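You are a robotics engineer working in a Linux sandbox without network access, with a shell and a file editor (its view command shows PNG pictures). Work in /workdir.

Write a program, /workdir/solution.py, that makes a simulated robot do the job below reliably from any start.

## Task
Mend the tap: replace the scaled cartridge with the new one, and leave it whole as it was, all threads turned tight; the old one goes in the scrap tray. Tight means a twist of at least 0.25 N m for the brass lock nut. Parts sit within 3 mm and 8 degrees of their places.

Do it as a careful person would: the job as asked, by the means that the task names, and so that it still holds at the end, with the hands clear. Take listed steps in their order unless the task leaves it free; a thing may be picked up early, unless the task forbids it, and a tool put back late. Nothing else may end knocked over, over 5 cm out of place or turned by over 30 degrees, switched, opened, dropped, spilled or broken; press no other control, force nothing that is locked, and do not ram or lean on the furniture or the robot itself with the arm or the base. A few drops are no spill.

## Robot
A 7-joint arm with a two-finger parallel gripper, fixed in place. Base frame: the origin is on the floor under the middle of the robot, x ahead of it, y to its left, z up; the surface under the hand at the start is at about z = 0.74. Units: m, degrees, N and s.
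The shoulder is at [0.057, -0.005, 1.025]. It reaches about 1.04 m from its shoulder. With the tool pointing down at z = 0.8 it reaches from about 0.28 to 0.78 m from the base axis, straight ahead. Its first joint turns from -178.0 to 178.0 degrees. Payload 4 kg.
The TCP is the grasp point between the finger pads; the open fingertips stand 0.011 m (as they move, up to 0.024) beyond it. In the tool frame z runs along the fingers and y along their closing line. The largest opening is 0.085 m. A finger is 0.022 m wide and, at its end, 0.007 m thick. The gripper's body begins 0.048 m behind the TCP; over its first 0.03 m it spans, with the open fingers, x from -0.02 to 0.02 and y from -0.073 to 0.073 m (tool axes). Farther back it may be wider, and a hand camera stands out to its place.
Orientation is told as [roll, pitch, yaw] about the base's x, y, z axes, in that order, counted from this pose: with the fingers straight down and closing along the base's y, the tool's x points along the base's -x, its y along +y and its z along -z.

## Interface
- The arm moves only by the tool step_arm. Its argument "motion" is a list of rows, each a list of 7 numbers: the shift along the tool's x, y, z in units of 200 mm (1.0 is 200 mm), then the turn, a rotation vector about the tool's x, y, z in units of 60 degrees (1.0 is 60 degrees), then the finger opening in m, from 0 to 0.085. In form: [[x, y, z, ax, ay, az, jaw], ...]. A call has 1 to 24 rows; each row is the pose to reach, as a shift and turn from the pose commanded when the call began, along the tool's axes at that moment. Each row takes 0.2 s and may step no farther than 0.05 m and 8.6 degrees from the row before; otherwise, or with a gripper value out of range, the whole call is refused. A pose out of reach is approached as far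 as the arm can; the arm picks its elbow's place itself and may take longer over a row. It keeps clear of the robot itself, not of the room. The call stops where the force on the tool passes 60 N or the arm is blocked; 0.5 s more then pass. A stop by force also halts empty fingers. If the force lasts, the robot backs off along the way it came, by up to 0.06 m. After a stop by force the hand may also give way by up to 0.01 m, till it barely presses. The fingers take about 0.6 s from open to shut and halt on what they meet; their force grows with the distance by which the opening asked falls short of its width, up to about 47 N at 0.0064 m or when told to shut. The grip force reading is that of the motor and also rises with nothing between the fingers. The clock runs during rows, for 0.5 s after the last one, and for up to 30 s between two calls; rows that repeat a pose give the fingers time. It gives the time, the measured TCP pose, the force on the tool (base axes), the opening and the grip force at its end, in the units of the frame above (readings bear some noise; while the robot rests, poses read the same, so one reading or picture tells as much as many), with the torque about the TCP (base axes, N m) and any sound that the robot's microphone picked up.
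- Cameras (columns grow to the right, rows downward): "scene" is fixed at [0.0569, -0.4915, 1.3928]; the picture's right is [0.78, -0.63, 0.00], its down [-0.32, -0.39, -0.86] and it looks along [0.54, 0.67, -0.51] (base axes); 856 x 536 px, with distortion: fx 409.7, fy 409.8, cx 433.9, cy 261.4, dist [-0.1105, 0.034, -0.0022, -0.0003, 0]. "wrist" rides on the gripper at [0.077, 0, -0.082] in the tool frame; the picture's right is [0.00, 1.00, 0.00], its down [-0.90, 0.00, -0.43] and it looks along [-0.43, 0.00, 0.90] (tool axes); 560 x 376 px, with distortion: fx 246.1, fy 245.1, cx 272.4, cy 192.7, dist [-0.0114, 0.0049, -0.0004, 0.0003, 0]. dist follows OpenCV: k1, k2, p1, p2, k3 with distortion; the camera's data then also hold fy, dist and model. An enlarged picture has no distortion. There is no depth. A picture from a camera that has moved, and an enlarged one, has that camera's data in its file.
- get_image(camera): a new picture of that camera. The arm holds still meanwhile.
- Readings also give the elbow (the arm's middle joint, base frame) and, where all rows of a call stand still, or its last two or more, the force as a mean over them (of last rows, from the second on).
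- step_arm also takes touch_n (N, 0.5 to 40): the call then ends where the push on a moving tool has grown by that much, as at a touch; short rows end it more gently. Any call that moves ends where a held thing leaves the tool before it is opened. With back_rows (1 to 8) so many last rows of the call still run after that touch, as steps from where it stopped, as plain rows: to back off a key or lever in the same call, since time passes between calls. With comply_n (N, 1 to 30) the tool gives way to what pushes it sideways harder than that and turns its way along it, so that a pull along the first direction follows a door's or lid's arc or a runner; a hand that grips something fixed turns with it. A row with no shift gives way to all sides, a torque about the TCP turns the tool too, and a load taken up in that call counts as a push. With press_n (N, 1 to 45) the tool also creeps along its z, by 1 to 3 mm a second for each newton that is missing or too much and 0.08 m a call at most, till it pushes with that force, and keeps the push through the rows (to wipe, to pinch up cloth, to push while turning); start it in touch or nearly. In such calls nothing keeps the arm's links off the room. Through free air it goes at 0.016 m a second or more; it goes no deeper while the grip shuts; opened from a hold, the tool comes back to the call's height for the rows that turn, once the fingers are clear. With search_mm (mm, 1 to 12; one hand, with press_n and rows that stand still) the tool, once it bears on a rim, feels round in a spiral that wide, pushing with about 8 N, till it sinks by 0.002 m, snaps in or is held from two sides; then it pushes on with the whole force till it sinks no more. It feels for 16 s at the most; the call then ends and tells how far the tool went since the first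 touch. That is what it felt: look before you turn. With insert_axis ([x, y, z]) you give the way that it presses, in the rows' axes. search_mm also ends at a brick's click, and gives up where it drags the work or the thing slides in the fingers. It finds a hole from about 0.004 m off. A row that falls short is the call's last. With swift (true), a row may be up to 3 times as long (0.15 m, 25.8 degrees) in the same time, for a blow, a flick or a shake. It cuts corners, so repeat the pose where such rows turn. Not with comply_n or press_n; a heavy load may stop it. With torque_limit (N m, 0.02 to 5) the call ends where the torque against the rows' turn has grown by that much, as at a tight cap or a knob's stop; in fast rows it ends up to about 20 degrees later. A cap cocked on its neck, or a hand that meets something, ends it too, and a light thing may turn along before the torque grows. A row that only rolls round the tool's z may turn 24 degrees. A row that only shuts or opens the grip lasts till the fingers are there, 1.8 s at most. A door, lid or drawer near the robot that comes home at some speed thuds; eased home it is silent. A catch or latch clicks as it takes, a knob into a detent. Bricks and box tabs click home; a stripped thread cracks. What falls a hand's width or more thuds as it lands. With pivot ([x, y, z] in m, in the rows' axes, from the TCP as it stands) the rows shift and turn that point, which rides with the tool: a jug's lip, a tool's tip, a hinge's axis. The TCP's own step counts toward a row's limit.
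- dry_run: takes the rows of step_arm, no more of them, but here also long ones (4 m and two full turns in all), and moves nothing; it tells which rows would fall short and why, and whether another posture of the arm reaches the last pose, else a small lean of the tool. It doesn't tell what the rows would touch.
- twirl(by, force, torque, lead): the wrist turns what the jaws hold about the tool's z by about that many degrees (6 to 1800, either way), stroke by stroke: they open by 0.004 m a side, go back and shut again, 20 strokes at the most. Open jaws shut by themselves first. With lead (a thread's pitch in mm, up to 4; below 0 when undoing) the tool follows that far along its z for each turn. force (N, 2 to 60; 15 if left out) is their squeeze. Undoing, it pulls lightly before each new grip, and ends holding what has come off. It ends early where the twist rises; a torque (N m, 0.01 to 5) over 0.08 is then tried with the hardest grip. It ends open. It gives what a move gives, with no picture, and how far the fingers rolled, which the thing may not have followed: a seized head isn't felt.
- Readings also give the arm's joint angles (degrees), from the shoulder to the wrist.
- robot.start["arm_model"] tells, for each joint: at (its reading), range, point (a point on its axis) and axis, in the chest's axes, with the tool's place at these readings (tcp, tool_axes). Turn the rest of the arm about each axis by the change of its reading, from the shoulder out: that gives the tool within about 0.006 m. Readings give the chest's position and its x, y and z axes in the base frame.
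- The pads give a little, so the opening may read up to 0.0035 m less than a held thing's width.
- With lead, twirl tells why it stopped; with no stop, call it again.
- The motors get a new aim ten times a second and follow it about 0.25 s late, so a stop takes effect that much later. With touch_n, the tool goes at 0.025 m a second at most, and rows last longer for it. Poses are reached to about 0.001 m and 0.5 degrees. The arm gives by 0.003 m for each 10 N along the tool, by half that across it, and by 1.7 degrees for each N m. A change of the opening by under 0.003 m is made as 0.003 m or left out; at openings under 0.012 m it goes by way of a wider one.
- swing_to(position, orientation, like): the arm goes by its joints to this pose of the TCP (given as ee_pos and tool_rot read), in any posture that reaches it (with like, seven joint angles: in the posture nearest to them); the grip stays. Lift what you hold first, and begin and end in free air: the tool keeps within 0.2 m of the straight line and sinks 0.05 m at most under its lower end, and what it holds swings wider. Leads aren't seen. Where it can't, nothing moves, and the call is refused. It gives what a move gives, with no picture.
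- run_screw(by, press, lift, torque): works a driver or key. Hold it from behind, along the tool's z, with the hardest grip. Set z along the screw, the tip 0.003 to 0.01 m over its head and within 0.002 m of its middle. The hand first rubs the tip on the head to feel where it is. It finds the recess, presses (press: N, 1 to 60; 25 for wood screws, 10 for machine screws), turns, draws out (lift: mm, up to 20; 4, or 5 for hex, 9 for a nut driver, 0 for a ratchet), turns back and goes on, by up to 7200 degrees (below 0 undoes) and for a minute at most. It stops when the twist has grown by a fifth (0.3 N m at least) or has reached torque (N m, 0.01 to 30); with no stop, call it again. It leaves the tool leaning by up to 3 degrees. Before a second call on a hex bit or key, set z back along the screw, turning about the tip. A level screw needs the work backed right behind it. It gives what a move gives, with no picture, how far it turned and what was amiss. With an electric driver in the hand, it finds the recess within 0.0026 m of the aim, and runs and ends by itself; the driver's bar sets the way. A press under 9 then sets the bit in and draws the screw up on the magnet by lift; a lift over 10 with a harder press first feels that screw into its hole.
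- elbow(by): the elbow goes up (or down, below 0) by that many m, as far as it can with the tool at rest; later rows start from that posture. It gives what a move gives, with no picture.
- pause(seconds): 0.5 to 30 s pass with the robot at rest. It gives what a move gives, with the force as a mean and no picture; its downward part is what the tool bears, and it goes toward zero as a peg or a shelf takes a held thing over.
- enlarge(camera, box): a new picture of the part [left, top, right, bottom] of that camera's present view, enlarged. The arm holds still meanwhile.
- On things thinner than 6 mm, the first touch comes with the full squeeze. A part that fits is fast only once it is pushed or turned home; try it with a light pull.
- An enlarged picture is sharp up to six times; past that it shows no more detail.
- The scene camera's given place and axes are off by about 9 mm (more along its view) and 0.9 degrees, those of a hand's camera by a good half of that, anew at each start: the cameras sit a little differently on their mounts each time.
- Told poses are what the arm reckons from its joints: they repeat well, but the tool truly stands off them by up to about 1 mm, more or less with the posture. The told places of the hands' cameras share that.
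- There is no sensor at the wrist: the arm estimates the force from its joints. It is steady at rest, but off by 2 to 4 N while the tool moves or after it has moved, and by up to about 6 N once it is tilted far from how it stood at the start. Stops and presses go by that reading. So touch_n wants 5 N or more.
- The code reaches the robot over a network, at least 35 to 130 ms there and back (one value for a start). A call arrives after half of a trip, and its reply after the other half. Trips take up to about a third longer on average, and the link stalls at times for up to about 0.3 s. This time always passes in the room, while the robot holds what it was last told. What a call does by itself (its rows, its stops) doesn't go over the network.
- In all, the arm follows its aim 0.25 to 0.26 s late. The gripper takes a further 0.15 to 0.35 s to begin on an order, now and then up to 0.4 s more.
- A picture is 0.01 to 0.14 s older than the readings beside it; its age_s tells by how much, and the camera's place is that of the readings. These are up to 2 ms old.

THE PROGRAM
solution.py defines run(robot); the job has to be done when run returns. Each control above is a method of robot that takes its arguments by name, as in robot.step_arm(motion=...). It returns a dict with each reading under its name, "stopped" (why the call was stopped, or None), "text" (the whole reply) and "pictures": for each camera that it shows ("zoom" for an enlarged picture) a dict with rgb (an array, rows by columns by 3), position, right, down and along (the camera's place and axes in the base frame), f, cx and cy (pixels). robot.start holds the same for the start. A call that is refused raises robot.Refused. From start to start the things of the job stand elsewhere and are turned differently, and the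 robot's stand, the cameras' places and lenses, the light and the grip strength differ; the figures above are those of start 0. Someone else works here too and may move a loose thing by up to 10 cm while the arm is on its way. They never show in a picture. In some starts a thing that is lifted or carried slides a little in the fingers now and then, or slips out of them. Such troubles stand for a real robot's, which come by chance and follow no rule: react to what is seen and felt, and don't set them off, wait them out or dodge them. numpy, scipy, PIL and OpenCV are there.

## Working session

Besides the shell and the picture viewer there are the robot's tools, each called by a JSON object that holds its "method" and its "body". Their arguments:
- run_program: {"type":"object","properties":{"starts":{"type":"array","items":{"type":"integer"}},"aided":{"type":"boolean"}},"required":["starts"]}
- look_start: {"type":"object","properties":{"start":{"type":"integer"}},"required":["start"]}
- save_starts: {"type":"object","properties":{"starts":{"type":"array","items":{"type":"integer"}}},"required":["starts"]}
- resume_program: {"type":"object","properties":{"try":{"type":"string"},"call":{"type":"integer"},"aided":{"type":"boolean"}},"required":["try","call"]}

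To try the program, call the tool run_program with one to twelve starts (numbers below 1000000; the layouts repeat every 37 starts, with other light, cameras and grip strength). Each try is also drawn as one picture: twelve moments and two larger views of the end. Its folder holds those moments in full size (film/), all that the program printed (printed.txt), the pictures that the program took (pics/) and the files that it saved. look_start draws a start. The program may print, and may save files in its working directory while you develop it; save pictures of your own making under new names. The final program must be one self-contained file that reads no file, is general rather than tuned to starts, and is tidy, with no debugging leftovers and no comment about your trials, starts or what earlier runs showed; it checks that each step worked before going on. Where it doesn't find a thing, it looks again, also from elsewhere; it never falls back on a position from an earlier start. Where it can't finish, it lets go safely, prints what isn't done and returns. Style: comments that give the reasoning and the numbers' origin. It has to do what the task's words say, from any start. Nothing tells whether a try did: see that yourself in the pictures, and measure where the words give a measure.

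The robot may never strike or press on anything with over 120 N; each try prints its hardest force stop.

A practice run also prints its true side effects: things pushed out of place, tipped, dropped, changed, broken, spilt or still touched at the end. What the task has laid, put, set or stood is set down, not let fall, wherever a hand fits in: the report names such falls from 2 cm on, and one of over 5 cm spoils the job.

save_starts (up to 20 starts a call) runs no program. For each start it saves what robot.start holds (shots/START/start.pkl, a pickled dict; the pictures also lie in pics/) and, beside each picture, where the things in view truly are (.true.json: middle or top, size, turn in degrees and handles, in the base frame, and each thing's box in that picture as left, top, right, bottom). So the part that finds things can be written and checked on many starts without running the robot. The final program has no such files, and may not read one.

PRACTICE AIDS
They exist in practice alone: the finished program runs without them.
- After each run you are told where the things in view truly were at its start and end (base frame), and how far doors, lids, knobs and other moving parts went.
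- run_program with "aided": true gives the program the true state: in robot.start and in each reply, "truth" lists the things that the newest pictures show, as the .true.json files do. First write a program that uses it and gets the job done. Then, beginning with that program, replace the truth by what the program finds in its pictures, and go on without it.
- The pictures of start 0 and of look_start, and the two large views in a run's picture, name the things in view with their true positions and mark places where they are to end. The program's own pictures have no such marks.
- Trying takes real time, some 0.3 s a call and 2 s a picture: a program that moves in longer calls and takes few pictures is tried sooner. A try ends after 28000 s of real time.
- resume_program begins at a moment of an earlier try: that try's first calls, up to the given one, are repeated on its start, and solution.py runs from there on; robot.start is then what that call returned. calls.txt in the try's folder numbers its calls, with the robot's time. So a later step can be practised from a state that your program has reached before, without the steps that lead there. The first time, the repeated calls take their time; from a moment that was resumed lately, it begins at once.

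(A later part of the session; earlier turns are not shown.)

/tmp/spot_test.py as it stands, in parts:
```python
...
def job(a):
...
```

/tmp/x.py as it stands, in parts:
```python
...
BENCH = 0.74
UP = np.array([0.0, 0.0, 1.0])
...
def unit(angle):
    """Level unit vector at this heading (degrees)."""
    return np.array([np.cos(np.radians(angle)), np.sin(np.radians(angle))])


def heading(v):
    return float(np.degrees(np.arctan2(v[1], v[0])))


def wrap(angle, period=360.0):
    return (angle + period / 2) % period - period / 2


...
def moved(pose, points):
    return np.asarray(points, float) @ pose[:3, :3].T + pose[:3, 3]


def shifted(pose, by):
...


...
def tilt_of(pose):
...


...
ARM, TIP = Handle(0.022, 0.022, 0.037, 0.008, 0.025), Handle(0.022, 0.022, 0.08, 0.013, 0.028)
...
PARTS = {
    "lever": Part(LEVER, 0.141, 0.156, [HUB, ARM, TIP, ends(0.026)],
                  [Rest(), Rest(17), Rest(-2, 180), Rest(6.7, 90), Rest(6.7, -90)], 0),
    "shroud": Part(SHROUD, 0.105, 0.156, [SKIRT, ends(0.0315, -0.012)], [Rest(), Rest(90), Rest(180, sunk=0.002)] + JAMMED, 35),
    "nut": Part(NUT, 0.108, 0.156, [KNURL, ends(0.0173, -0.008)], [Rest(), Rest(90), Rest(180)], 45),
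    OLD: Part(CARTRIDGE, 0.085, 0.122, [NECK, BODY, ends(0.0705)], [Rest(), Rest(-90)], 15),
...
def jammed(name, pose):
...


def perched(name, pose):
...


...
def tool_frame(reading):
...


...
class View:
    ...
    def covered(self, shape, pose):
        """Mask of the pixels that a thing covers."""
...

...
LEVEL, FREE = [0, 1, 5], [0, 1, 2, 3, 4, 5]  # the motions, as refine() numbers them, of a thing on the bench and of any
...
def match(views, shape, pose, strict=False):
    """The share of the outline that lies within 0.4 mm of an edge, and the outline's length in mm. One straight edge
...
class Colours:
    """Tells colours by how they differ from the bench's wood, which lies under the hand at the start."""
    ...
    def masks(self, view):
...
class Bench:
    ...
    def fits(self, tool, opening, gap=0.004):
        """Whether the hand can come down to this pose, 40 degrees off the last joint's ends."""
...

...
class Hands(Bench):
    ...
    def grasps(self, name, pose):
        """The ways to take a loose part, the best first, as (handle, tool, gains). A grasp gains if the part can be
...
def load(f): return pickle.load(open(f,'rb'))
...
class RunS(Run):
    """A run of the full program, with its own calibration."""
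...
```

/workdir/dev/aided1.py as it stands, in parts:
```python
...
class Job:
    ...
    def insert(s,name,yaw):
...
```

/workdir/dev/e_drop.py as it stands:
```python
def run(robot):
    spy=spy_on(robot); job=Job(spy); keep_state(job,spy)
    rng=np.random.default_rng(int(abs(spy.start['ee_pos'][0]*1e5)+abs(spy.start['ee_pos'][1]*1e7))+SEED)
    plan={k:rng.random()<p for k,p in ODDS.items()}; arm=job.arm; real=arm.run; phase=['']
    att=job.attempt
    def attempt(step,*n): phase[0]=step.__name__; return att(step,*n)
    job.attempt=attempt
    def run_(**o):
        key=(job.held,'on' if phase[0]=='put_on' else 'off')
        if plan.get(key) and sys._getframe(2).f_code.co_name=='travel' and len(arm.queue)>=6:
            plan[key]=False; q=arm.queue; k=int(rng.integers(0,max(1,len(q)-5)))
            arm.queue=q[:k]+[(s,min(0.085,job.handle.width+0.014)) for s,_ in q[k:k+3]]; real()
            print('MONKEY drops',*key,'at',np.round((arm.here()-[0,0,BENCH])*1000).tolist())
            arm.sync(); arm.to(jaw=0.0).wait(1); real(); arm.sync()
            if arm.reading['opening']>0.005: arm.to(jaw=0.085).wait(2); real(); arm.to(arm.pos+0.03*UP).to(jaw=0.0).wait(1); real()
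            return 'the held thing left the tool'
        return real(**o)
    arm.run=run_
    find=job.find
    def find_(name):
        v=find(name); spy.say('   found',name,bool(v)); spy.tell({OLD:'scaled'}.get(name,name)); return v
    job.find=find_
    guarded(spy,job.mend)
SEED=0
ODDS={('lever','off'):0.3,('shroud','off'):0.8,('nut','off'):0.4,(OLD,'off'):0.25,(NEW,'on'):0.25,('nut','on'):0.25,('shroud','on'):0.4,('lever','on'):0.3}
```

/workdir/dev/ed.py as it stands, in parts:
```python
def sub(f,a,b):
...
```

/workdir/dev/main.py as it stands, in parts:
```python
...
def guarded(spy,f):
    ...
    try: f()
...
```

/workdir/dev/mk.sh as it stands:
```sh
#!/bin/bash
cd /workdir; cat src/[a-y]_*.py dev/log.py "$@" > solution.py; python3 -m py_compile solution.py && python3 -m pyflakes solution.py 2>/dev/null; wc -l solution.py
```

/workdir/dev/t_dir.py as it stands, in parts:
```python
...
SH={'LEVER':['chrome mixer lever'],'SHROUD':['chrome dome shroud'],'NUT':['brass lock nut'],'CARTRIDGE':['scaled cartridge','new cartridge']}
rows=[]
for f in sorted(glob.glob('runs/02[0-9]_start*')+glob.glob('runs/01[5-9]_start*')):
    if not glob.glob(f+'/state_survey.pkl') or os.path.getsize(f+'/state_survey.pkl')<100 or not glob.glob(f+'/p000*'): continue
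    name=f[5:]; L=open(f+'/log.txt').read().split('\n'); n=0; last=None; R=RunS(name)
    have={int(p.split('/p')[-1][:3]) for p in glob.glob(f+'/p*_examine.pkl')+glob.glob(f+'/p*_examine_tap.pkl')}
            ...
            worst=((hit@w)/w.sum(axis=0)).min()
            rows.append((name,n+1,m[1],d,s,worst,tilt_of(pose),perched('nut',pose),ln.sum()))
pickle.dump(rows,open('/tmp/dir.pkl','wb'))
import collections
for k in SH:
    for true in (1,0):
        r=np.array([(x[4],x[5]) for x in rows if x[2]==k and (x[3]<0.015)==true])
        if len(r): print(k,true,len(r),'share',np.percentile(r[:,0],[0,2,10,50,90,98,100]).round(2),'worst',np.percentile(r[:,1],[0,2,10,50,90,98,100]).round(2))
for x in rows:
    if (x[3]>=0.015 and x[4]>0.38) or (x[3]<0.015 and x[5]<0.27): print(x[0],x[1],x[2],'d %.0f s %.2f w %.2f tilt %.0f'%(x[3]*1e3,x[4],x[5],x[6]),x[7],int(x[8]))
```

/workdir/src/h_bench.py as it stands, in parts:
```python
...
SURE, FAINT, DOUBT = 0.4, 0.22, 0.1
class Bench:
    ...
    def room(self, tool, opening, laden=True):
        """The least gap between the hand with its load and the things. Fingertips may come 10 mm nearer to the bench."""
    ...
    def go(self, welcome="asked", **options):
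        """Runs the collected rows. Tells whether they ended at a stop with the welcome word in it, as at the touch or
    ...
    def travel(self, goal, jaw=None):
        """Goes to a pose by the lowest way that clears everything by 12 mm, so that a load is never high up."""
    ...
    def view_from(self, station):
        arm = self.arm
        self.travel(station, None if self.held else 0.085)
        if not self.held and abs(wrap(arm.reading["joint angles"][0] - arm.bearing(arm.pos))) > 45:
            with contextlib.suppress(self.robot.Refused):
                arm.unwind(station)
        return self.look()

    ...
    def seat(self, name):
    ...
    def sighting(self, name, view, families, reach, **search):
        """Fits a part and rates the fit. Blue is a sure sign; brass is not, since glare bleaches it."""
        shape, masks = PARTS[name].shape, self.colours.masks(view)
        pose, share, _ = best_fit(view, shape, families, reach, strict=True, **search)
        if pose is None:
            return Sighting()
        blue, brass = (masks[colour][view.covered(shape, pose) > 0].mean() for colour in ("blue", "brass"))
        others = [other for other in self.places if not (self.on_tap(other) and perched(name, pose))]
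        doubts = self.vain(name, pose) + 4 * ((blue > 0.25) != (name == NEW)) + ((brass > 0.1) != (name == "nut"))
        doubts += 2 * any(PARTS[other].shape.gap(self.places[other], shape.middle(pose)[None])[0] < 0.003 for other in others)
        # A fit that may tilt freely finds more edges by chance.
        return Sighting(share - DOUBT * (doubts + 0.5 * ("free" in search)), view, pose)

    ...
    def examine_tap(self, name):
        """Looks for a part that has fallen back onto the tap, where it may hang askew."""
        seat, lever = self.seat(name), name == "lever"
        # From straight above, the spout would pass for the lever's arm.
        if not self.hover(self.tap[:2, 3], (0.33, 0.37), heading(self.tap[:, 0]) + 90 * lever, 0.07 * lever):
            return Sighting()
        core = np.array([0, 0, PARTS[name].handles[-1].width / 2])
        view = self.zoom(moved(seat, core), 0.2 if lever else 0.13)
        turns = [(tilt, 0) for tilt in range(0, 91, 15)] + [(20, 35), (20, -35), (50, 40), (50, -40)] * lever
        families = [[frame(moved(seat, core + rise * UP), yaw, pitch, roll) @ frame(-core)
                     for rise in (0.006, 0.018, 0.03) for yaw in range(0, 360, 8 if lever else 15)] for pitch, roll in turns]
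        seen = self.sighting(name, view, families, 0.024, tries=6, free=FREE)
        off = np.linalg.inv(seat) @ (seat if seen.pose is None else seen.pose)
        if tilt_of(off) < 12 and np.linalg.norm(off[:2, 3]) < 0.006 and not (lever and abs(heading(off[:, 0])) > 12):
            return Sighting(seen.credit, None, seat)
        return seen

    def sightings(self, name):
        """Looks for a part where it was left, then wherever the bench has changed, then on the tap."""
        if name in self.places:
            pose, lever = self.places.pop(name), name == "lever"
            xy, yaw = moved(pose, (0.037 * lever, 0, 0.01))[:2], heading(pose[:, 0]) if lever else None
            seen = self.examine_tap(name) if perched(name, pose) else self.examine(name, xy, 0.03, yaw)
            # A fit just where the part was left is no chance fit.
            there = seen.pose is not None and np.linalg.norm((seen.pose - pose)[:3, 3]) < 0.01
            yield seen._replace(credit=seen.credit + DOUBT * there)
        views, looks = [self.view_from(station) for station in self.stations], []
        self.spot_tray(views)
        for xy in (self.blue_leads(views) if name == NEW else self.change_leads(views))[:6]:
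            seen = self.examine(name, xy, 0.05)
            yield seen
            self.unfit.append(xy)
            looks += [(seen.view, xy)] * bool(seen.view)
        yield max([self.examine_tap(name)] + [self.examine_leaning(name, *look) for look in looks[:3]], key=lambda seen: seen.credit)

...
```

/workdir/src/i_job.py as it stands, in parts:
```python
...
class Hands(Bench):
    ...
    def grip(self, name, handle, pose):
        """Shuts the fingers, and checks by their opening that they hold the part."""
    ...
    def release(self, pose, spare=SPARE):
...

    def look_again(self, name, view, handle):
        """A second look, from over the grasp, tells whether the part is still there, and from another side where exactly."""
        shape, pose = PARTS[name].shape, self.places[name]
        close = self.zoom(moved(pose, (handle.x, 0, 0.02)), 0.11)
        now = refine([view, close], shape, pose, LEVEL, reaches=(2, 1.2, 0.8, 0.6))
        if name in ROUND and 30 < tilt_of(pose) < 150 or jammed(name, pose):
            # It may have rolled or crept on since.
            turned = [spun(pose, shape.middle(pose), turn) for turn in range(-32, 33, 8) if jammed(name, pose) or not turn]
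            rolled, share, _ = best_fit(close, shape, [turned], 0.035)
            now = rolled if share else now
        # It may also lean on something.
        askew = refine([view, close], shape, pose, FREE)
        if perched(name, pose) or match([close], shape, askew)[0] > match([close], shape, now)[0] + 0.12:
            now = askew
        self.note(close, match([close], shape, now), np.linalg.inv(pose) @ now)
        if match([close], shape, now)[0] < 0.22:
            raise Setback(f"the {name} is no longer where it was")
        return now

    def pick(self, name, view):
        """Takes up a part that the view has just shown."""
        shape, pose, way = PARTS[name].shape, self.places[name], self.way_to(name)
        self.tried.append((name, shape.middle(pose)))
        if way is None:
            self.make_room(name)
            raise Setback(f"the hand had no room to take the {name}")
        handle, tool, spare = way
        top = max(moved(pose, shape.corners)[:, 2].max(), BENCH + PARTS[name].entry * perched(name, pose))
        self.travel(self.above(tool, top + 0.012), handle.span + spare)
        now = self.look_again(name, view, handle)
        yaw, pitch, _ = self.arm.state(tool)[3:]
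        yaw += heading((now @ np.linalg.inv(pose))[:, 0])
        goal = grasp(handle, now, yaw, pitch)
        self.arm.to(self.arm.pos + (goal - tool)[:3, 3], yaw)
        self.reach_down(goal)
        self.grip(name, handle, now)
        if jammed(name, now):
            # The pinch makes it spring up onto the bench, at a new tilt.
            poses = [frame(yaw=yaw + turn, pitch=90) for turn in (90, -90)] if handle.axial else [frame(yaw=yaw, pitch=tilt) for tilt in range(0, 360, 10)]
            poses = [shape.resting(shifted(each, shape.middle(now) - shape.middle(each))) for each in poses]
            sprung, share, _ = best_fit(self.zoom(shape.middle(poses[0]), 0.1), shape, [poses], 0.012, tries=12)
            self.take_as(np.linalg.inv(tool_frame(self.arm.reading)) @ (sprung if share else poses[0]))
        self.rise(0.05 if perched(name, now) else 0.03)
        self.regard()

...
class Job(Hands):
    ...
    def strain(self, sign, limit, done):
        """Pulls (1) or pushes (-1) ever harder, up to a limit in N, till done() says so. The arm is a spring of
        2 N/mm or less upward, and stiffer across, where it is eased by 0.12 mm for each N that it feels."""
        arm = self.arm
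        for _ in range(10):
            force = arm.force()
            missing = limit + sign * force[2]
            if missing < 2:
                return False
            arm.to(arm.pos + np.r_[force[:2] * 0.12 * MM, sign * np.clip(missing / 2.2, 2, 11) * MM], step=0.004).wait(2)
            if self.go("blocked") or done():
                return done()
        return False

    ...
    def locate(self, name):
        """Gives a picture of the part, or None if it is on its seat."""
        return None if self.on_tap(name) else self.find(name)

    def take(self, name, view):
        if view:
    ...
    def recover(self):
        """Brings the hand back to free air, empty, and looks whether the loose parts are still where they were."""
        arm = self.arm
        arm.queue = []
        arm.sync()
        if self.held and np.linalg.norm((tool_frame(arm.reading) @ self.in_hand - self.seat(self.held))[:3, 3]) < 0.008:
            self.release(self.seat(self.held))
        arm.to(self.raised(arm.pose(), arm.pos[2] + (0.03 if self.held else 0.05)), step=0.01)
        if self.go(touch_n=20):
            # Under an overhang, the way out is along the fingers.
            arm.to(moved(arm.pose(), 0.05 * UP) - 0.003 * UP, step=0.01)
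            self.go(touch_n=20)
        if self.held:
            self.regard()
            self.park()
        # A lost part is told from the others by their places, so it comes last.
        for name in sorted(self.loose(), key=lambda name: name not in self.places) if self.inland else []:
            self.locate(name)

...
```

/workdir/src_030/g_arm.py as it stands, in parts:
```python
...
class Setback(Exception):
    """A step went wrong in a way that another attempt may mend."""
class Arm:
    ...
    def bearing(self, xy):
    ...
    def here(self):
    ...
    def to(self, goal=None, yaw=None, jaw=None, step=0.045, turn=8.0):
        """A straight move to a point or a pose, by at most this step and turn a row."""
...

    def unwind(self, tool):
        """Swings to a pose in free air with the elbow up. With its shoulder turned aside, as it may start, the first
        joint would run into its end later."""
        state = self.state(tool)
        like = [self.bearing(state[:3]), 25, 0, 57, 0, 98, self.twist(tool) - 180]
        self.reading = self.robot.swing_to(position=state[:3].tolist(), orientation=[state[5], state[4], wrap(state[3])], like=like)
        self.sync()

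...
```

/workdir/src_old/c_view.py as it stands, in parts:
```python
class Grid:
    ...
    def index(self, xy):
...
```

```bash
cd /workdir && cat > /tmp/q7.py <<'EOF'
import glob,re,numpy as np,pickle
for f in sorted(glob.glob('runs/0[23][0-9]_start*/log.txt')):
    off=[]
    for l in open(f):
        m=re.match(r'(\d+) (\w+) t\S+ n\d+ \[(\S+) (\S+) (\S+)\] \[(\S+), (\S+), (\S+)\].* q7 (-?\d+)',l)
        if m and abs(float(m[7]))<3:
            b=np.degrees(np.arctan2(float(m[4])+5,float(m[3])-57)); tw=(float(m[8])-b)%360
            off.append((int(m[1]),(int(m[9])-(tw-180)+180)%360-180))
    if off:
        o=np.array(off); bad=o[np.abs(o[:,1])>45]
        if len(bad): print(f[5:-8],len(o),len(bad),'calls',int(bad[0,0]),int(bad[-1,0]),'max',int(np.abs(bad[:,1]).max()))
for f in sorted(glob.glob('runs/038_start139/p1[0-9][0-9]*.pkl'))[::2]:
    r=pickle.load(open(f,'rb'))['reading']; print(f[18:22],r['joint angles'],r['elbow'],r['ee_pos'])
EOF
python3 /tmp/q7.py
```

```text
020_start4 182 7 calls 296 327 max 147
020_start48 52 11 calls 43 83 max 161
020_start6 104 22 calls 103 327 max 147
026_start110 136 2 calls 72 73 max 47
026_start111 138 2 calls 61 62 max 45
026_start113 191 5 calls 78 131 max 66
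026_start116 204 4 calls 160 163 max 55
026_start117 164 2 calls 147 148 max 46
026_start120 195 10 calls 157 238 max 60
026_start121 186 6 calls 117 221 max 52
029_start124 213 4 calls 68 71 max 57
029_start125 133 4 calls 197 200 max 51
029_start128 232 2 calls 122 123 max 48
029_start130 132 4 calls 99 102 max 51
038_start132 183 8 calls 29 55 max 63
038_start134 138 8 calls 53 196 max 59
038_start136 200 5 calls 113 325 max 59
038_start138 211 3 calls 95 97 max 49
038_start139 251 24 calls 70 391 max 147
038_start140 210 2 calls 410 413 max 49
p100 [-11.4, 30.1, -9.8, 73.5, 5.1, 77.0, 1.5] [0.265, -0.047, 1.3899] [0.57, -0.0498, 1.0091]
p104 [3.9, 42.0, -12.8, 77.8, 9.9, 61.4, -6.9] [0.3402, 0.0141, 1.3379] [0.5995, 0.1054, 0.8787]
p108 [-11.8, 31.1, -10.6, 75.6, 5.8, 73.9, 1.0] [0.2699, -0.0502, 1.386] [0.572, -0.05, 0.9891]
p111 [-11.8, 31.1, -10.6, 75.7, 5.8, 73.9, 1.0] [0.2699, -0.0502, 1.386] [0.5719, -0.0498, 0.9891]
p117 [20.3, 51.9, 56.0, 58.7, -40.9, 86.9, -101.1] [0.377, 0.1081, 1.2799] [0.663, -0.0187, 0.9491]
p121 [36.9, 30.5, 26.0, 84.4, -13.7, 68.2, 11.9] [0.2362, 0.1252, 1.386] [0.5238, 0.1754, 0.959]
p130 [-62.7, 52.7, -68.9, 93.2, -128.6, -71.1, 137.5] [0.204, -0.2992, 1.2841] [0.4897, -0.2075, 0.8788]
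p134 [-73.3, 43.7, -76.6, 117.3, -130.3, -61.7, 128.4] [0.133, -0.2769, 1.333] [0.3778, -0.1438, 0.879]
p141 [-77.1, 50.1, -86.0, 120.3, -124.5, -68.6, 119.2] [0.1199, -0.3129, 1.3001] [0.3577, -0.143, 0.8788]
p144 [-71.6, 74.3, -90.3, 113.2, -104.6, -84.4, 147.7] [0.1757, -0.3859, 1.1449] [0.4115, -0.1811, 0.8094]
p153 [-62.0, 52.1, -67.9, 93.2, -129.2, -71.0, 137.8] [0.2059, -0.2949, 1.288] [0.489, -0.2069, 0.879]
p158 [31.5, 13.0, 19.7, 76.8, -5.7, 75.9, 4.9] [0.1459, 0.046, 1.4341] [0.528, 0.1435, 1.1399]
p162 [2.4, 14.7, 40.8, 77.1, -12.4, 77.0, 10.6] [0.1712, -0.002, 1.431] [0.4968, -0.2225, 1.1399]
p166 [32.0, 38.7, 19.4, 84.8, -14.1, 58.7, 11.1] [0.2871, 0.1351, 1.352] [0.5519, 0.1856, 0.8789]
p170 [4.8, 21.5, 36.0, 119.5, -18.1, 44.4, 20.2] [0.2179, 0.007, 1.4153] [0.3831, -0.1349, 0.8791]
p174 [33.7, 30.1, 19.8, 101.2, -12.8, 51.1, 12.2] [0.2399, 0.1128, 1.3879] [0.4793, 0.1554, 0.8791]
p178 [32.9, 13.2, 21.6, 76.7, -6.1, 76.0, 5.1] [0.1459, 0.0479, 1.4341] [0.529, 0.1432, 1.1405]
p182 [4.3, 14.8, 43.2, 77.3, -12.8, 76.9, 11.1] [0.1719, 0.0009, 1.43] [0.4964, -0.2225, 1.1403]
p186 [-50.4, 32.3, -40.8, 106.2, 26.6, 51.2, 101.1] [0.1959, -0.1749, 1.3821] [0.4435, -0.1559, 0.879]
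p190 [-16.9, 16.6, 11.5, 123.2, -5.0, 40.8, 5.9] [0.174, -0.04, 1.4279] [0.3521, -0.1418, 0.8795]
p193 [-36.1, 32.3, -11.4, 115.5, 11.1, 33.3, 26.5] [0.2382, -0.1359, 1.3809] [0.4049, -0.1807, 0.8094]
p199 [9.9, 32.4, -16.9, 86.2, 10.0, 63.0, -8.4] [0.282, 0.033, 1.3809] [0.5229, 0.1739, 0.929]
```

```bash
cd /workdir && cat > /tmp/e7.py <<'EOF'
import sys,re; sys.path.insert(0,'dev')
from ed import sub
J='src/i_job.py'; H='src/h_bench.py'; A='src/g_arm.py'
sub(A,'''    def unwind(self, tool):
        """Swings to a pose in free air with the elbow up. With its shoulder turned aside, as it may start, the first
        joint would run into its end later."""
''','''    def wound(self):
        """Whether the shoulder is turned aside or the wrist bent over, so that a joint would run into its end later."""
        joints = self.reading["joint angles"]
        return abs(wrap(joints[0] - self.bearing(self.pos))) > 45 or joints[5] < 0

    def unwind(self, tool):
        """Swings to a pose in free air with the elbow up."""
''')
sub(H,'''        arm = self.arm
        self.travel(station, None if self.held else 0.085)
        if not self.held and abs(wrap(arm.reading["joint angles"][0] - arm.bearing(arm.pos))) > 45:
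            with contextlib.suppress(self.robot.Refused):
                arm.unwind(station)
''','''        if self.held or not self.arm.wound():
            self.travel(station, None if self.held else 0.085)
        else:
            with contextlib.suppress(Setback):
                self.travel(station, 0.085)
        if not self.held and self.arm.wound() and self.arm.here()[2] > BENCH + 0.35:
            with contextlib.suppress(self.robot.Refused):
                self.arm.unwind(station)
''') if 0 else sub(H,'''        arm = self.arm
        self.travel(station, None if self.held else 0.085)
        if not self.held and abs(wrap(arm.reading["joint angles"][0] - arm.bearing(arm.pos))) > 45:
            with contextlib.suppress(self.robot.Refused):
                arm.unwind(station)
''','''        self.travel(station, None if self.held else 0.085)
        if self.arm.wound() and not self.held:
            with contextlib.suppress(self.robot.Refused):
                self.arm.unwind(station)
''')
sub(J,'''        """Gives a picture of the part, or None if it is on its seat."""
''','''        """Gives a picture of the part, or None if it is on its seat."""
        if self.arm.wound():
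            self.view_from(self.stations[1])
''')
sub(J,'''        if self.go(touch_n=20):
            # Under an overhang, the way out is along the fingers.
            arm.to(moved(arm.pose(), 0.05 * UP) - 0.003 * UP, step=0.01)
            self.go(touch_n=20)
''','''        if self.go("", touch_n=20):
            # Under an overhang, the way out is along the fingers.
            arm.to(moved(arm.pose(), 0.05 * UP) - 0.003 * UP, step=0.01)
            self.go("", touch_n=20)
''')
sub(H,'''"""Fits a part and rates the fit. Blue is a sure sign; brass is not, since glare bleaches it."""''','''"""Fits a part and rates the fit. Blue is a sure sign; brass less so, since glare bleaches it and chrome mirrors it."""''')
sub(H,'''((brass > 0.1) != (name == "nut"))''','''(brass < 0.1 if name == "nut" else 4 * brass)''')
sub(H,'''        if tilt_of(off) < 12 and np.linalg.norm(off[:2, 3]) < 0.006 and not (lever and abs(heading(off[:, 0])) > 12):
''','''        if tilt_of(off) < 12 and np.linalg.norm(off[:3, 3] * (1, 1, 0.4)) < 0.006 and not (lever and abs(heading(off[:, 0])) > 12):
''')
sub(H,'''            # A fit just where the part was left is no chance fit.
''','''            if seen.view and seen.credit < SURE:
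                seen = max(seen, self.sighting(name, seen.view, [[pose]], 0.004, free=FREE), key=lambda seen: seen.credit)
            # A fit just where the part was left is no chance fit.
''')
sub(J,'''    def look_again(self''','''    def drag(self):
        """Held by its tip the lever would swing down, so it is only drawn along the bench into the open."""
        tool, pose = self.arm.pose(), tool_frame(self.arm.reading) @ self.in_hand
        strokes = [np.r_[0.07 * unit(heading(pose[:, 0]) + turn), 0.003] for turn in (0, 30, -30, 60, -60, 90, -90)]
        stroke = max(strokes, key=lambda by: min(0.01, *(self.room(shifted(tool, by * k), 0.04, laden=False) for k in (0.5, 1))))
        self.arm.to(shifted(tool, stroke), step=0.005)
        self.go("", touch_n=12)
        self.release(shifted(pose, self.arm.here() - tool[:3, 3]))

    def look_again(self''')
sub(J,'''        self.grip(name, handle, now)
        if jammed(name, now):
''','''        self.grip(name, handle, now)
        if handle is TIP:
            self.drag()
            raise Setback("the lever could only be taken by its tip")
        if jammed(name, now):
''')
EOF
python3 /tmp/e7.py; python3 - <<'EOF'
s=open('/workdir/dev/t_dir.py').read()
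s=s.replace("glob.glob('runs/02[0-9]_start*')+glob.glob('runs/01[5-9]_start*')","glob.glob('runs/02[0-9]_start*')+glob.glob('runs/038_start*')").replace("R=RunS(name)","R=RunS(name); col=Colours.__new__(Colours); col.wood=R.st['wood']")
s=s.replace("ln.sum()))\npickle","ln.sum(),col.masks(v)['brass'][v.covered(shape,pose)>0].mean()))\npickle")
s=s[:s.index("import collections")]+'''for k in SH:
    for true in (1,0):
        r=np.array([(x[5],x[9]) for x in rows if x[2]==k and (x[3]<0.015)==true])
        if len(r): print(k,true,len(r),'worst',np.percentile(r[:,0],[0,2,10,50,90,98,100]).round(2),'brass',np.percentile(r[:,1],[0,2,10,50,90,98,100]).round(2))
'''
open('/workdir/dev/t_dir2.py','w').write(s)
EOF
export OMP_NUM_THREADS=1; time dev/x.sh dev/t_dir2.py
```

```text
LEVER 1 303 worst [0.17 0.2  0.3  0.56 0.67 0.68 0.74] brass [0.   0.   0.   0.   0.   0.   0.01]
LEVER 0 112 worst [0.04 0.05 0.14 0.32 0.43 0.46 0.49] brass [0.   0.   0.   0.   0.   0.31 0.32]
SHROUD 1 226 worst [0.21 0.23 0.51 0.62 0.71 0.76 0.77] brass [0.   0.   0.   0.   0.   0.1  0.12]
SHROUD 0 116 worst [0.01 0.02 0.04 0.19 0.31 0.46 0.58] brass [0. 0. 0. 0. 0. 0. 0.]
NUT 1 186 worst [0.24 0.42 0.54 0.79 0.85 0.88 0.89] brass [0.03 0.04 0.27 0.63 0.72 0.92 0.93]
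NUT 0 22 worst [0.02 0.03 0.05 0.12 0.27 0.39 0.4 ] brass [0.   0.   0.   0.   0.19 0.66 0.66]
CARTRIDGE 1 320 worst [0.27 0.3  0.34 0.6  0.73 0.76 0.8 ] brass [0.   0.   0.   0.   0.   0.   0.03]
CARTRIDGE 0 61 worst [0.03 0.03 0.05 0.24 0.42 0.47 0.51] brass [0.   0.   0.   0.   0.76 0.81 0.82]
real	1m0.907s
user	0m57.976s
sys	0m0.982s
```

```bash
cd /workdir && python3 - <<'EOF'
s=open('dev/e_drop.py').read()
s=s.replace("    guarded(spy,job.mend)\n","""    way=job.way_to; odd={'tip':rng.random()<0.4,**{n:rng.random()<0.12 for n in PARTS}}
    def way_(name):
        if name=='lever' and odd['tip'] and not perched(name,job.places[name]):
            odd['tip']=False
            for h,t,_ in job.grasps(name,job.places[name]):
                if h is TIP and job.fits(t,0.04,0.006): print('MONKEY tip'); return h,t,0.018
        if odd[name]: odd[name]=False; print('MONKEY cramps',name); return None
        return way(name)
    job.way_to=way_
    guarded(spy,job.mend)
""")
open('dev/e_drop2.py','w').write(s)
EOF
dev/mk.sh dev/main.py dev/e_drop2.py
```

```text
1869 solution.py
```

{"method": "run_program", "body": {"starts": [142,143,144,145,146,147,148,149,150,151], "aided": true}}

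```text
start 142: the program ran to its end; ended at 602 s after 344 calls; force stops 0; side effects: none; picture: runs/039_start142/film.png
truly, at the start (base frame, m): new cartridge middle [0.643, -0.25, 0.775], turned -153.0 degrees; chrome dome shroud middle [0.6, -0.05, 0.861], turned -90.0 degrees; chrome mixer lever middle [0.563, -0.05, 0.897], turned -90.0 degrees; scrap tray top [0.691, 0.153, 0.744], turned -124.0 degrees
truly, at the end (base frame, m): chrome dome shroud middle [0.6, -0.05, 0.861], turned 159.0 degrees; chrome mixer lever middle [0.563, -0.05, 0.897], turned -90.0 degrees; scaled cartridge middle [0.692, 0.155, 0.779], turned 19.0 degrees; scrap tray middle [0.691, 0.153, 0.755], turned -124.0 degrees; mixer tap leaflet middle [0.866, -0.176, 0.873], turned -86.0 degrees
[29] MONKEY drops shroud off at [579.0, -69.0, 191.0]
[31] Setback: the shroud slipped out of the fingers.
[124] MONKEY drops nut on at [552.0, 166.0, 189.0]
[126] Setback: the nut slipped out of the fingers.
[216] MONKEY drops shroud on at [484.0, -155.0, 188.0]
[218] Setback: the shroud slipped out of the fingers.
[252] Setback: the shroud didn't come to rest where it should.
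[307] MONKEY drops lever on at [491.0, 94.0, 170.0]
[309] Setback: the lever slipped out of the fingers.
[344] The tap is mended, and the old cartridge is in the tray.

start 143: the program ran to its end; ended at 530 s after 286 calls; force stops 0; side effects: none; picture: runs/039_start143/film.png
truly, at the start (base frame, m): new cartridge middle [0.511, -0.127, 0.775], turned 180.0 degrees; chrome dome shroud middle [0.7, 0.0, 0.861], turned -90.0 degrees; chrome mixer lever middle [0.663, 0.0, 0.897], turned -90.0 degrees; scrap tray top [0.624, 0.177, 0.744], turned -78.0 degrees
truly, at the end (base frame, m): chrome dome shroud middle [0.7, 0.0, 0.861], turned -94.0 degrees; chrome mixer lever middle [0.663, 0.003, 0.897], turned -94.0 degrees; scaled cartridge middle [0.627, 0.178, 0.779], turned 25.0 degrees; scrap tray top [0.624, 0.177, 0.744], turned -78.0 degrees; scrap tray middle [0.624, 0.177, 0.755], turned -78.0 degrees
[20] MONKEY drops lever off at [668.0, 10.0, 200.0]
[22] Setback: the lever slipped out of the fingers.
[85] MONKEY drops nut off at [591.0, -236.0, 127.0]
[87] Setback: the nut slipped out of the fingers.
[184] MONKEY drops shroud on at [482.0, 65.0, 187.0]
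[186] Setback: the shroud slipped out of the fingers.
[233] Setback: the lever slipped out of the fingers.
[286] The tap is mended, and the old cartridge is in the tray.

start 144: the program ran to its end; ended at 617 s after 345 calls; force stops 0; side effects: none; picture: runs/039_start144/film.png
truly, at the start (base frame, m): new cartridge middle [0.577, 0.032, 0.775], turned 36.0 degrees; chrome dome shroud middle [0.65, 0.15, 0.861], turned -90.0 degrees; chrome mixer lever middle [0.613, 0.15, 0.897], turned -90.0 degrees; scrap tray top [0.605, 0.327, 0.744], turned -116.0 degrees
truly, at the end (base frame, m): chrome dome shroud middle [0.65, 0.15, 0.861], turned 101.0 degrees; chrome mixer lever middle [0.613, 0.15, 0.897], turned -90.0 degrees; scaled cartridge middle [0.604, 0.332, 0.779], turned -70.0 degrees; scrap tray top [0.605, 0.327, 0.744], turned -116.0 degrees; scrap tray middle [0.605, 0.327, 0.755], turned -116.0 degrees
[31] MONKEY drops shroud off at [420.0, 230.0, 162.0]
[33] Setback: the shroud slipped out of the fingers.
[52] MONKEY cramps shroud
[56] Setback: the hand had no room to take the shroud.
[144] MONKEY drops old cartridge off at [626.0, 173.0, 204.0]
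[146] Setback: the old cartridge slipped out of the fingers.
[223] MONKEY drops nut on at [630.0, 48.0, 190.0]
[225] Setback: the nut slipped out of the fingers.
[299] MONKEY tip
[305] Setback: the lever could only be taken by its tip.
[345] The tap is mended, and the old cartridge is in the tray.

start 145: the program ran to its end; ended at 875 s after 488 calls; force stops 0; side effects: none; picture: runs/039_start145/film.png
truly, at the start (base frame, m): new cartridge middle [0.562, -0.14, 0.775], turned -113.0 degrees; chrome dome shroud middle [0.65, 0.0, 0.861], turned -90.0 degrees; chrome mixer lever middle [0.613, 0.0, 0.897], turned -90.0 degrees; scrap tray top [0.619, 0.214, 0.744], turned -96.0 degrees
truly, at the end (base frame, m): new cartridge middle [0.562, -0.14, 0.775], turned -113.0 degrees; brass lock nut middle [0.65, 0.0, 0.856], turned -90.0 degrees; chrome dome shroud middle [0.341, -0.152, 0.726], turned 97.0 degrees; chrome mixer lever middle [0.454, 0.103, 0.756], turned -75.0 degrees; scaled cartridge middle [0.648, 0.0, 0.86], turned -90.0 degrees; scrap tray top [0.619, 0.214, 0.744], turned -96.0 degrees; scrap tray middle [0.619, 0.214, 0.755], turned -96.0 degrees
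[32] MONKEY drops shroud off at [468.0, -64.0, 195.0]
[34] Setback: the shroud slipped out of the fingers.
[55] Setback: the fingers didn't find the shroud.
[95] Setback: the shroud slipped out of the fingers.
[147] Setback: the shroud slipped out of the fingers.
[168] Setback: the fingers didn't find the shroud.
[220] Setback: the shroud slipped out of the fingers.
[241] Setback: the fingers didn't find the shroud.
[294] Setback: the shroud slipped out of the fingers.
[346] Setback: the shroud slipped out of the fingers.
[398] Setback: the shroud slipped out of the fingers.
[419] Setback: the fingers didn't find the shroud.
[471] Setback: the shroud slipped out of the fingers.
[488] Not done: take the shroud off; take the nut off; put the old cartridge in the tray; put the new cartridge on; put the nut on; put the shroud on; put the lever on; check the tap.

start 146: the program ran to its end; ended at 416 s after 211 calls; force stops 0; side effects: none; picture: runs/039_start146/film.png
truly, at the start (base frame, m): new cartridge middle [0.729, -0.114, 0.775], turned -177.0 degrees; chrome dome shroud middle [0.65, 0.0, 0.861], turned -90.0 degrees; chrome mixer lever middle [0.613, 0.0, 0.897], turned -90.0 degrees; scrap tray top [0.725, 0.208, 0.744], turned -125.0 degrees
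truly, at the end (base frame, m): chrome dome shroud middle [0.65, 0.0, 0.861], turned -89.0 degrees; chrome mixer lever middle [0.613, 0.001, 0.897], turned -90.0 degrees; scaled cartridge middle [0.728, 0.209, 0.779], turned 19.0 degrees; scrap tray top [0.727, 0.208, 0.744], turned -125.0 degrees; scrap tray middle [0.727, 0.208, 0.755], turned -125.0 degrees; mixer tap leaflet middle [0.917, -0.117, 0.873], turned -88.0 degrees
[155] MONKEY drops lever on at [554.0, 157.0, 189.0]
[157] Setback: the lever slipped out of the fingers.
[211] The tap is mended, and the old cartridge is in the tray.

start 147: the program ran to its end; ended at 422 s after 226 calls; force stops 0; side effects: none; picture: runs/039_start147/film.png
truly, at the start (base frame, m): new cartridge middle [0.452, -0.118, 0.775], turned 150.0 degrees; chrome dome shroud middle [0.6, -0.05, 0.861], turned -90.0 degrees; chrome mixer lever middle [0.563, -0.05, 0.897], turned -90.0 degrees; scrap tray top [0.624, 0.193, 0.744], turned -91.0 degrees
truly, at the end (base frame, m): chrome dome shroud middle [0.6, -0.05, 0.861], turned -93.0 degrees; chrome mixer lever middle [0.563, -0.05, 0.897], turned -89.0 degrees; scaled cartridge middle [0.627, 0.194, 0.779], turned 26.0 degrees; scrap tray top [0.624, 0.193, 0.744], turned -91.0 degrees; scrap tray middle [0.624, 0.193, 0.755], turned -91.0 degrees
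[84] MONKEY drops new cartridge on at [453.0, -121.0, 173.0]
[86] Setback: the new cartridge slipped out of the fingers.
[166] MONKEY drops shroud on at [454.0, 88.0, 187.0]
[168] Setback: the shroud slipped out of the fingers.
[226] The tap is mended, and the old cartridge is in the tray.

start 148: the program ran to its end; ended at 595 s after 332 calls; force stops 0; side effects: none; picture: runs/039_start148/film.png
truly, at the start (base frame, m): new cartridge middle [0.712, -0.084, 0.775], turned 90.0 degrees; chrome dome shroud middle [0.65, 0.05, 0.861], turned -90.0 degrees; chrome mixer lever middle [0.613, 0.05, 0.897], turned -90.0 degrees; scrap tray top [0.655, 0.227, 0.744], turned -104.0 degrees
truly, at the end (base frame, m): chrome dome shroud middle [0.65, 0.05, 0.861], turned -137.0 degrees; chrome mixer lever middle [0.613, 0.051, 0.897], turned -91.0 degrees; scaled cartridge middle [0.657, 0.237, 0.779], turned -128.0 degrees; scrap tray top [0.657, 0.233, 0.744], turned -106.0 degrees; scrap tray middle [0.657, 0.233, 0.755], turned -106.0 degrees
[64] MONKEY drops old cartridge off at [591.0, 137.0, 206.0]
[66] Setback: the old cartridge slipped out of the fingers.
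[106] MONKEY cramps new cartridge
[110] Setback: the hand had no room to take the new cartridge.
[182] MONKEY drops shroud on at [584.0, 98.0, 189.0]
[184] Setback: the shroud slipped out of the fingers.
[206] Setback: the fingers didn't find the shroud.
[244] MONKEY tip
[250] Setback: the lever could only be taken by its tip.
[262] MONKEY drops lever on at [446.0, -63.0, 179.0]
[264] Setback: the lever slipped out of the fingers.
[332] The tap is mended, and the old cartridge is in the tray.

start 149: the program ran to its end; ended at 647 s after 374 calls; force stops 0; side effects: none; picture: runs/039_start149/film.png
truly, at the start (base frame, m): new cartridge middle [0.647, -0.175, 0.775], turned 179.0 degrees; chrome dome shroud middle [0.65, 0.1, 0.861], turned -90.0 degrees; chrome mixer lever middle [0.613, 0.1, 0.897], turned -90.0 degrees; scrap tray top [0.626, 0.277, 0.744], turned -66.0 degrees
truly, at the end (base frame, m): chrome dome shroud middle [0.65, 0.1, 0.861], turned -79.0 degrees; chrome mixer lever middle [0.613, 0.1, 0.897], turned -89.0 degrees; scaled cartridge middle [0.624, 0.277, 0.779], turned 16.0 degrees; scrap tray top [0.626, 0.277, 0.744], turned -66.0 degrees; scrap tray middle [0.626, 0.277, 0.755], turned -66.0 degrees; mixer tap leaflet middle [0.876, -0.039, 0.873], turned -95.0 degrees
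[29] MONKEY drops shroud off at [599.0, 127.0, 196.0]
[31] Setback: the shroud slipped out of the fingers.
[103] MONKEY drops new cartridge on at [648.0, 18.0, 197.0]
[105] Setback: the new cartridge slipped out of the fingers.
[179] Setback: the nut is no longer where it was.
[208] Setback: the nut slipped out of the fingers.
[286] MONKEY drops lever on at [528.0, -18.0, 190.0]
[288] Setback: the lever slipped out of the fingers.
[308] Setback: the hand had no room to take the lever.
[323] Setback: the lever didn't come to rest where it should.
[374] The tap is mended, and the old cartridge is in the tray.

start 150: the program ran to its end; ended at 714 s after 394 calls; force stops 0; side effects: none; picture: runs/039_start150/film.png
truly, at the start (base frame, m): new cartridge middle [0.498, -0.056, 0.775], turned -70.0 degrees; chrome dome shroud middle [0.6, 0.05, 0.861], turned -90.0 degrees; chrome mixer lever middle [0.563, 0.05, 0.897], turned -90.0 degrees; scrap tray top [0.565, 0.27, 0.744], turned -89.0 degrees
truly, at the end (base frame, m): new cartridge middle [0.499, -0.055, 0.775], turned -71.0 degrees; brass lock nut middle [0.271, -0.562, 0.765], turned -120.0 degrees; chrome dome shroud middle [0.397, 0.168, 0.756], turned -69.0 degrees; chrome mixer lever middle [0.593, -0.147, 0.75], turned -106.0 degrees; scaled cartridge middle [0.598, 0.05, 0.86], turned -90.0 degrees; scrap tray top [0.565, 0.27, 0.744], turned -89.0 degrees; scrap tray middle [0.565, 0.27, 0.755], turned -89.0 degrees; mixer tap leaflet middle [0.827, -0.226, 0.873], turned -104.0 degrees
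[30] MONKEY drops shroud off at [409.0, 151.0, 191.0]
[32] Setback: the shroud slipped out of the fingers.
[72] MONKEY drops nut off at [547.0, -16.0, 193.0]
[74] Setback: the nut slipped out of the fingers.
[97] Setback: the fingers didn't find the nut.
[123] Setback: the fingers didn't find the nut.
[149] Setback: the fingers didn't find the nut.
[175] Setback: the fingers didn't find the nut.
[234] Setback: the fingers met something on the way down.
[257] Setback: the fingers didn't find the nut.
[278] Setback: the fingers didn't find the nut.
[302] Setback: the fingers didn't find the nut.
[326] Setback: the fingers didn't find the nut.
[350] Setback: the fingers didn't find the nut.
[374] Setback: the fingers didn't find the nut.
[394] Not done: take the nut off; put the old cartridge in the tray; put the new cartridge on; put the nut on; put the shroud on; put the lever on; check the tap.

start 151: the program ran to its end; ended at 552 s after 319 calls; force stops 0; side effects: none; picture: runs/039_start151/film.png
truly, at the start (base frame, m): new cartridge middle [0.681, -0.136, 0.775], turned -128.0 degrees; chrome dome shroud middle [0.65, 0.05, 0.861], turned -90.0 degrees; chrome mixer lever middle [0.613, 0.05, 0.897], turned -90.0 degrees; scrap tray top [0.531, 0.208, 0.744], turned -116.0 degrees
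truly, at the end (base frame, m): chrome dome shroud middle [0.65, 0.05, 0.861], turned -90.0 degrees; chrome mixer lever middle [0.613, 0.051, 0.897], turned -92.0 degrees; scaled cartridge middle [0.534, 0.21, 0.779], turned 19.0 degrees; scrap tray top [0.531, 0.208, 0.744], turned -116.0 degrees; scrap tray middle [0.531, 0.208, 0.755], turned -116.0 degrees
[53] MONKEY drops nut off at [474.0, -130.0, 193.0]
[55] Setback: the nut slipped out of the fingers.
[78] MONKEY cramps nut
[82] Setback: the hand had no room to take the nut.
[152] MONKEY drops new cartridge on at [663.0, -30.0, 198.0]
[154] Setback: the new cartridge slipped out of the fingers.
[250] MONKEY tip
[256] Setback: the lever could only be taken by its tip.
[268] MONKEY drops lever on at [591.0, 17.0, 189.0]
[270] Setback: the lever slipped out of the fingers.
[291] Setback: the lever could only be taken by its tip.
[319] The tap is mended, and the old cartridge is in the tray.
```

```bash
cd /workdir && ls && ls runs | tail -15 && wc -l src/* && cat dev/final.py dev/mk.sh dev/lg.sh
```

```text
__pycache__
dev
lib0.py
mont.py
pics
runs
shots
solution.py
src
src_026
src_030
src_old
start0
summ.py
t1.py
038_start137
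038_start138
038_start139
038_start140
038_start141
039_start142
039_start143
039_start144
039_start145
039_start146
039_start147
039_start148
039_start149
039_start150
039_start151
    9 src/0_doc.txt
  141 src/a_head.py
  105 src/b_things.py
  117 src/c_view.py
  106 src/d_fit.py
   56 src/e_camera.py
   41 src/f_colour.py
  128 src/g_arm.py
  380 src/h_bench.py
  675 src/i_job.py
 1758 total
import re,glob
s=''.join(open(f).read() for f in sorted(glob.glob('/workdir/src/[a-y]_*.py')))
s=re.sub(r'\n    def note\(self, view, score, change\):\n        pass\n','',s)
s=re.sub(r'\n +self\.note\(.*','',s)
head=open('/workdir/src/0_doc.txt').read()
open('/workdir/solution.py','w').write(head+s.rstrip()+'\n\n\ndef run(robot):\n    Job(robot).mend()\n')
#!/bin/bash
cd /workdir; cat src/[a-y]_*.py dev/log.py "$@" > solution.py; python3 -m py_compile solution.py && python3 -m pyflakes solution.py 2>/dev/null; wc -l solution.py
#!/bin/bash
# compact view of a log: dir from to
awk -v a=${2:-0} -v b=${3:-9999} '{ if ($1 ~ /^[0-9]+$/) n=$1; if (n>=a && n<=b) print }' /workdir/runs/$1/log.txt | sed -e "s/, / /g; s/stopped in row/STOP/; s/the force on the tool changed by as much as was asked.*/touch/; s/: the commanded.*//; s/-0\.0\b/0/g; s/\b0\.0\b/0/g; s/chrome //; s/^     T/  T/" | cut -c1-${4:-200}
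```

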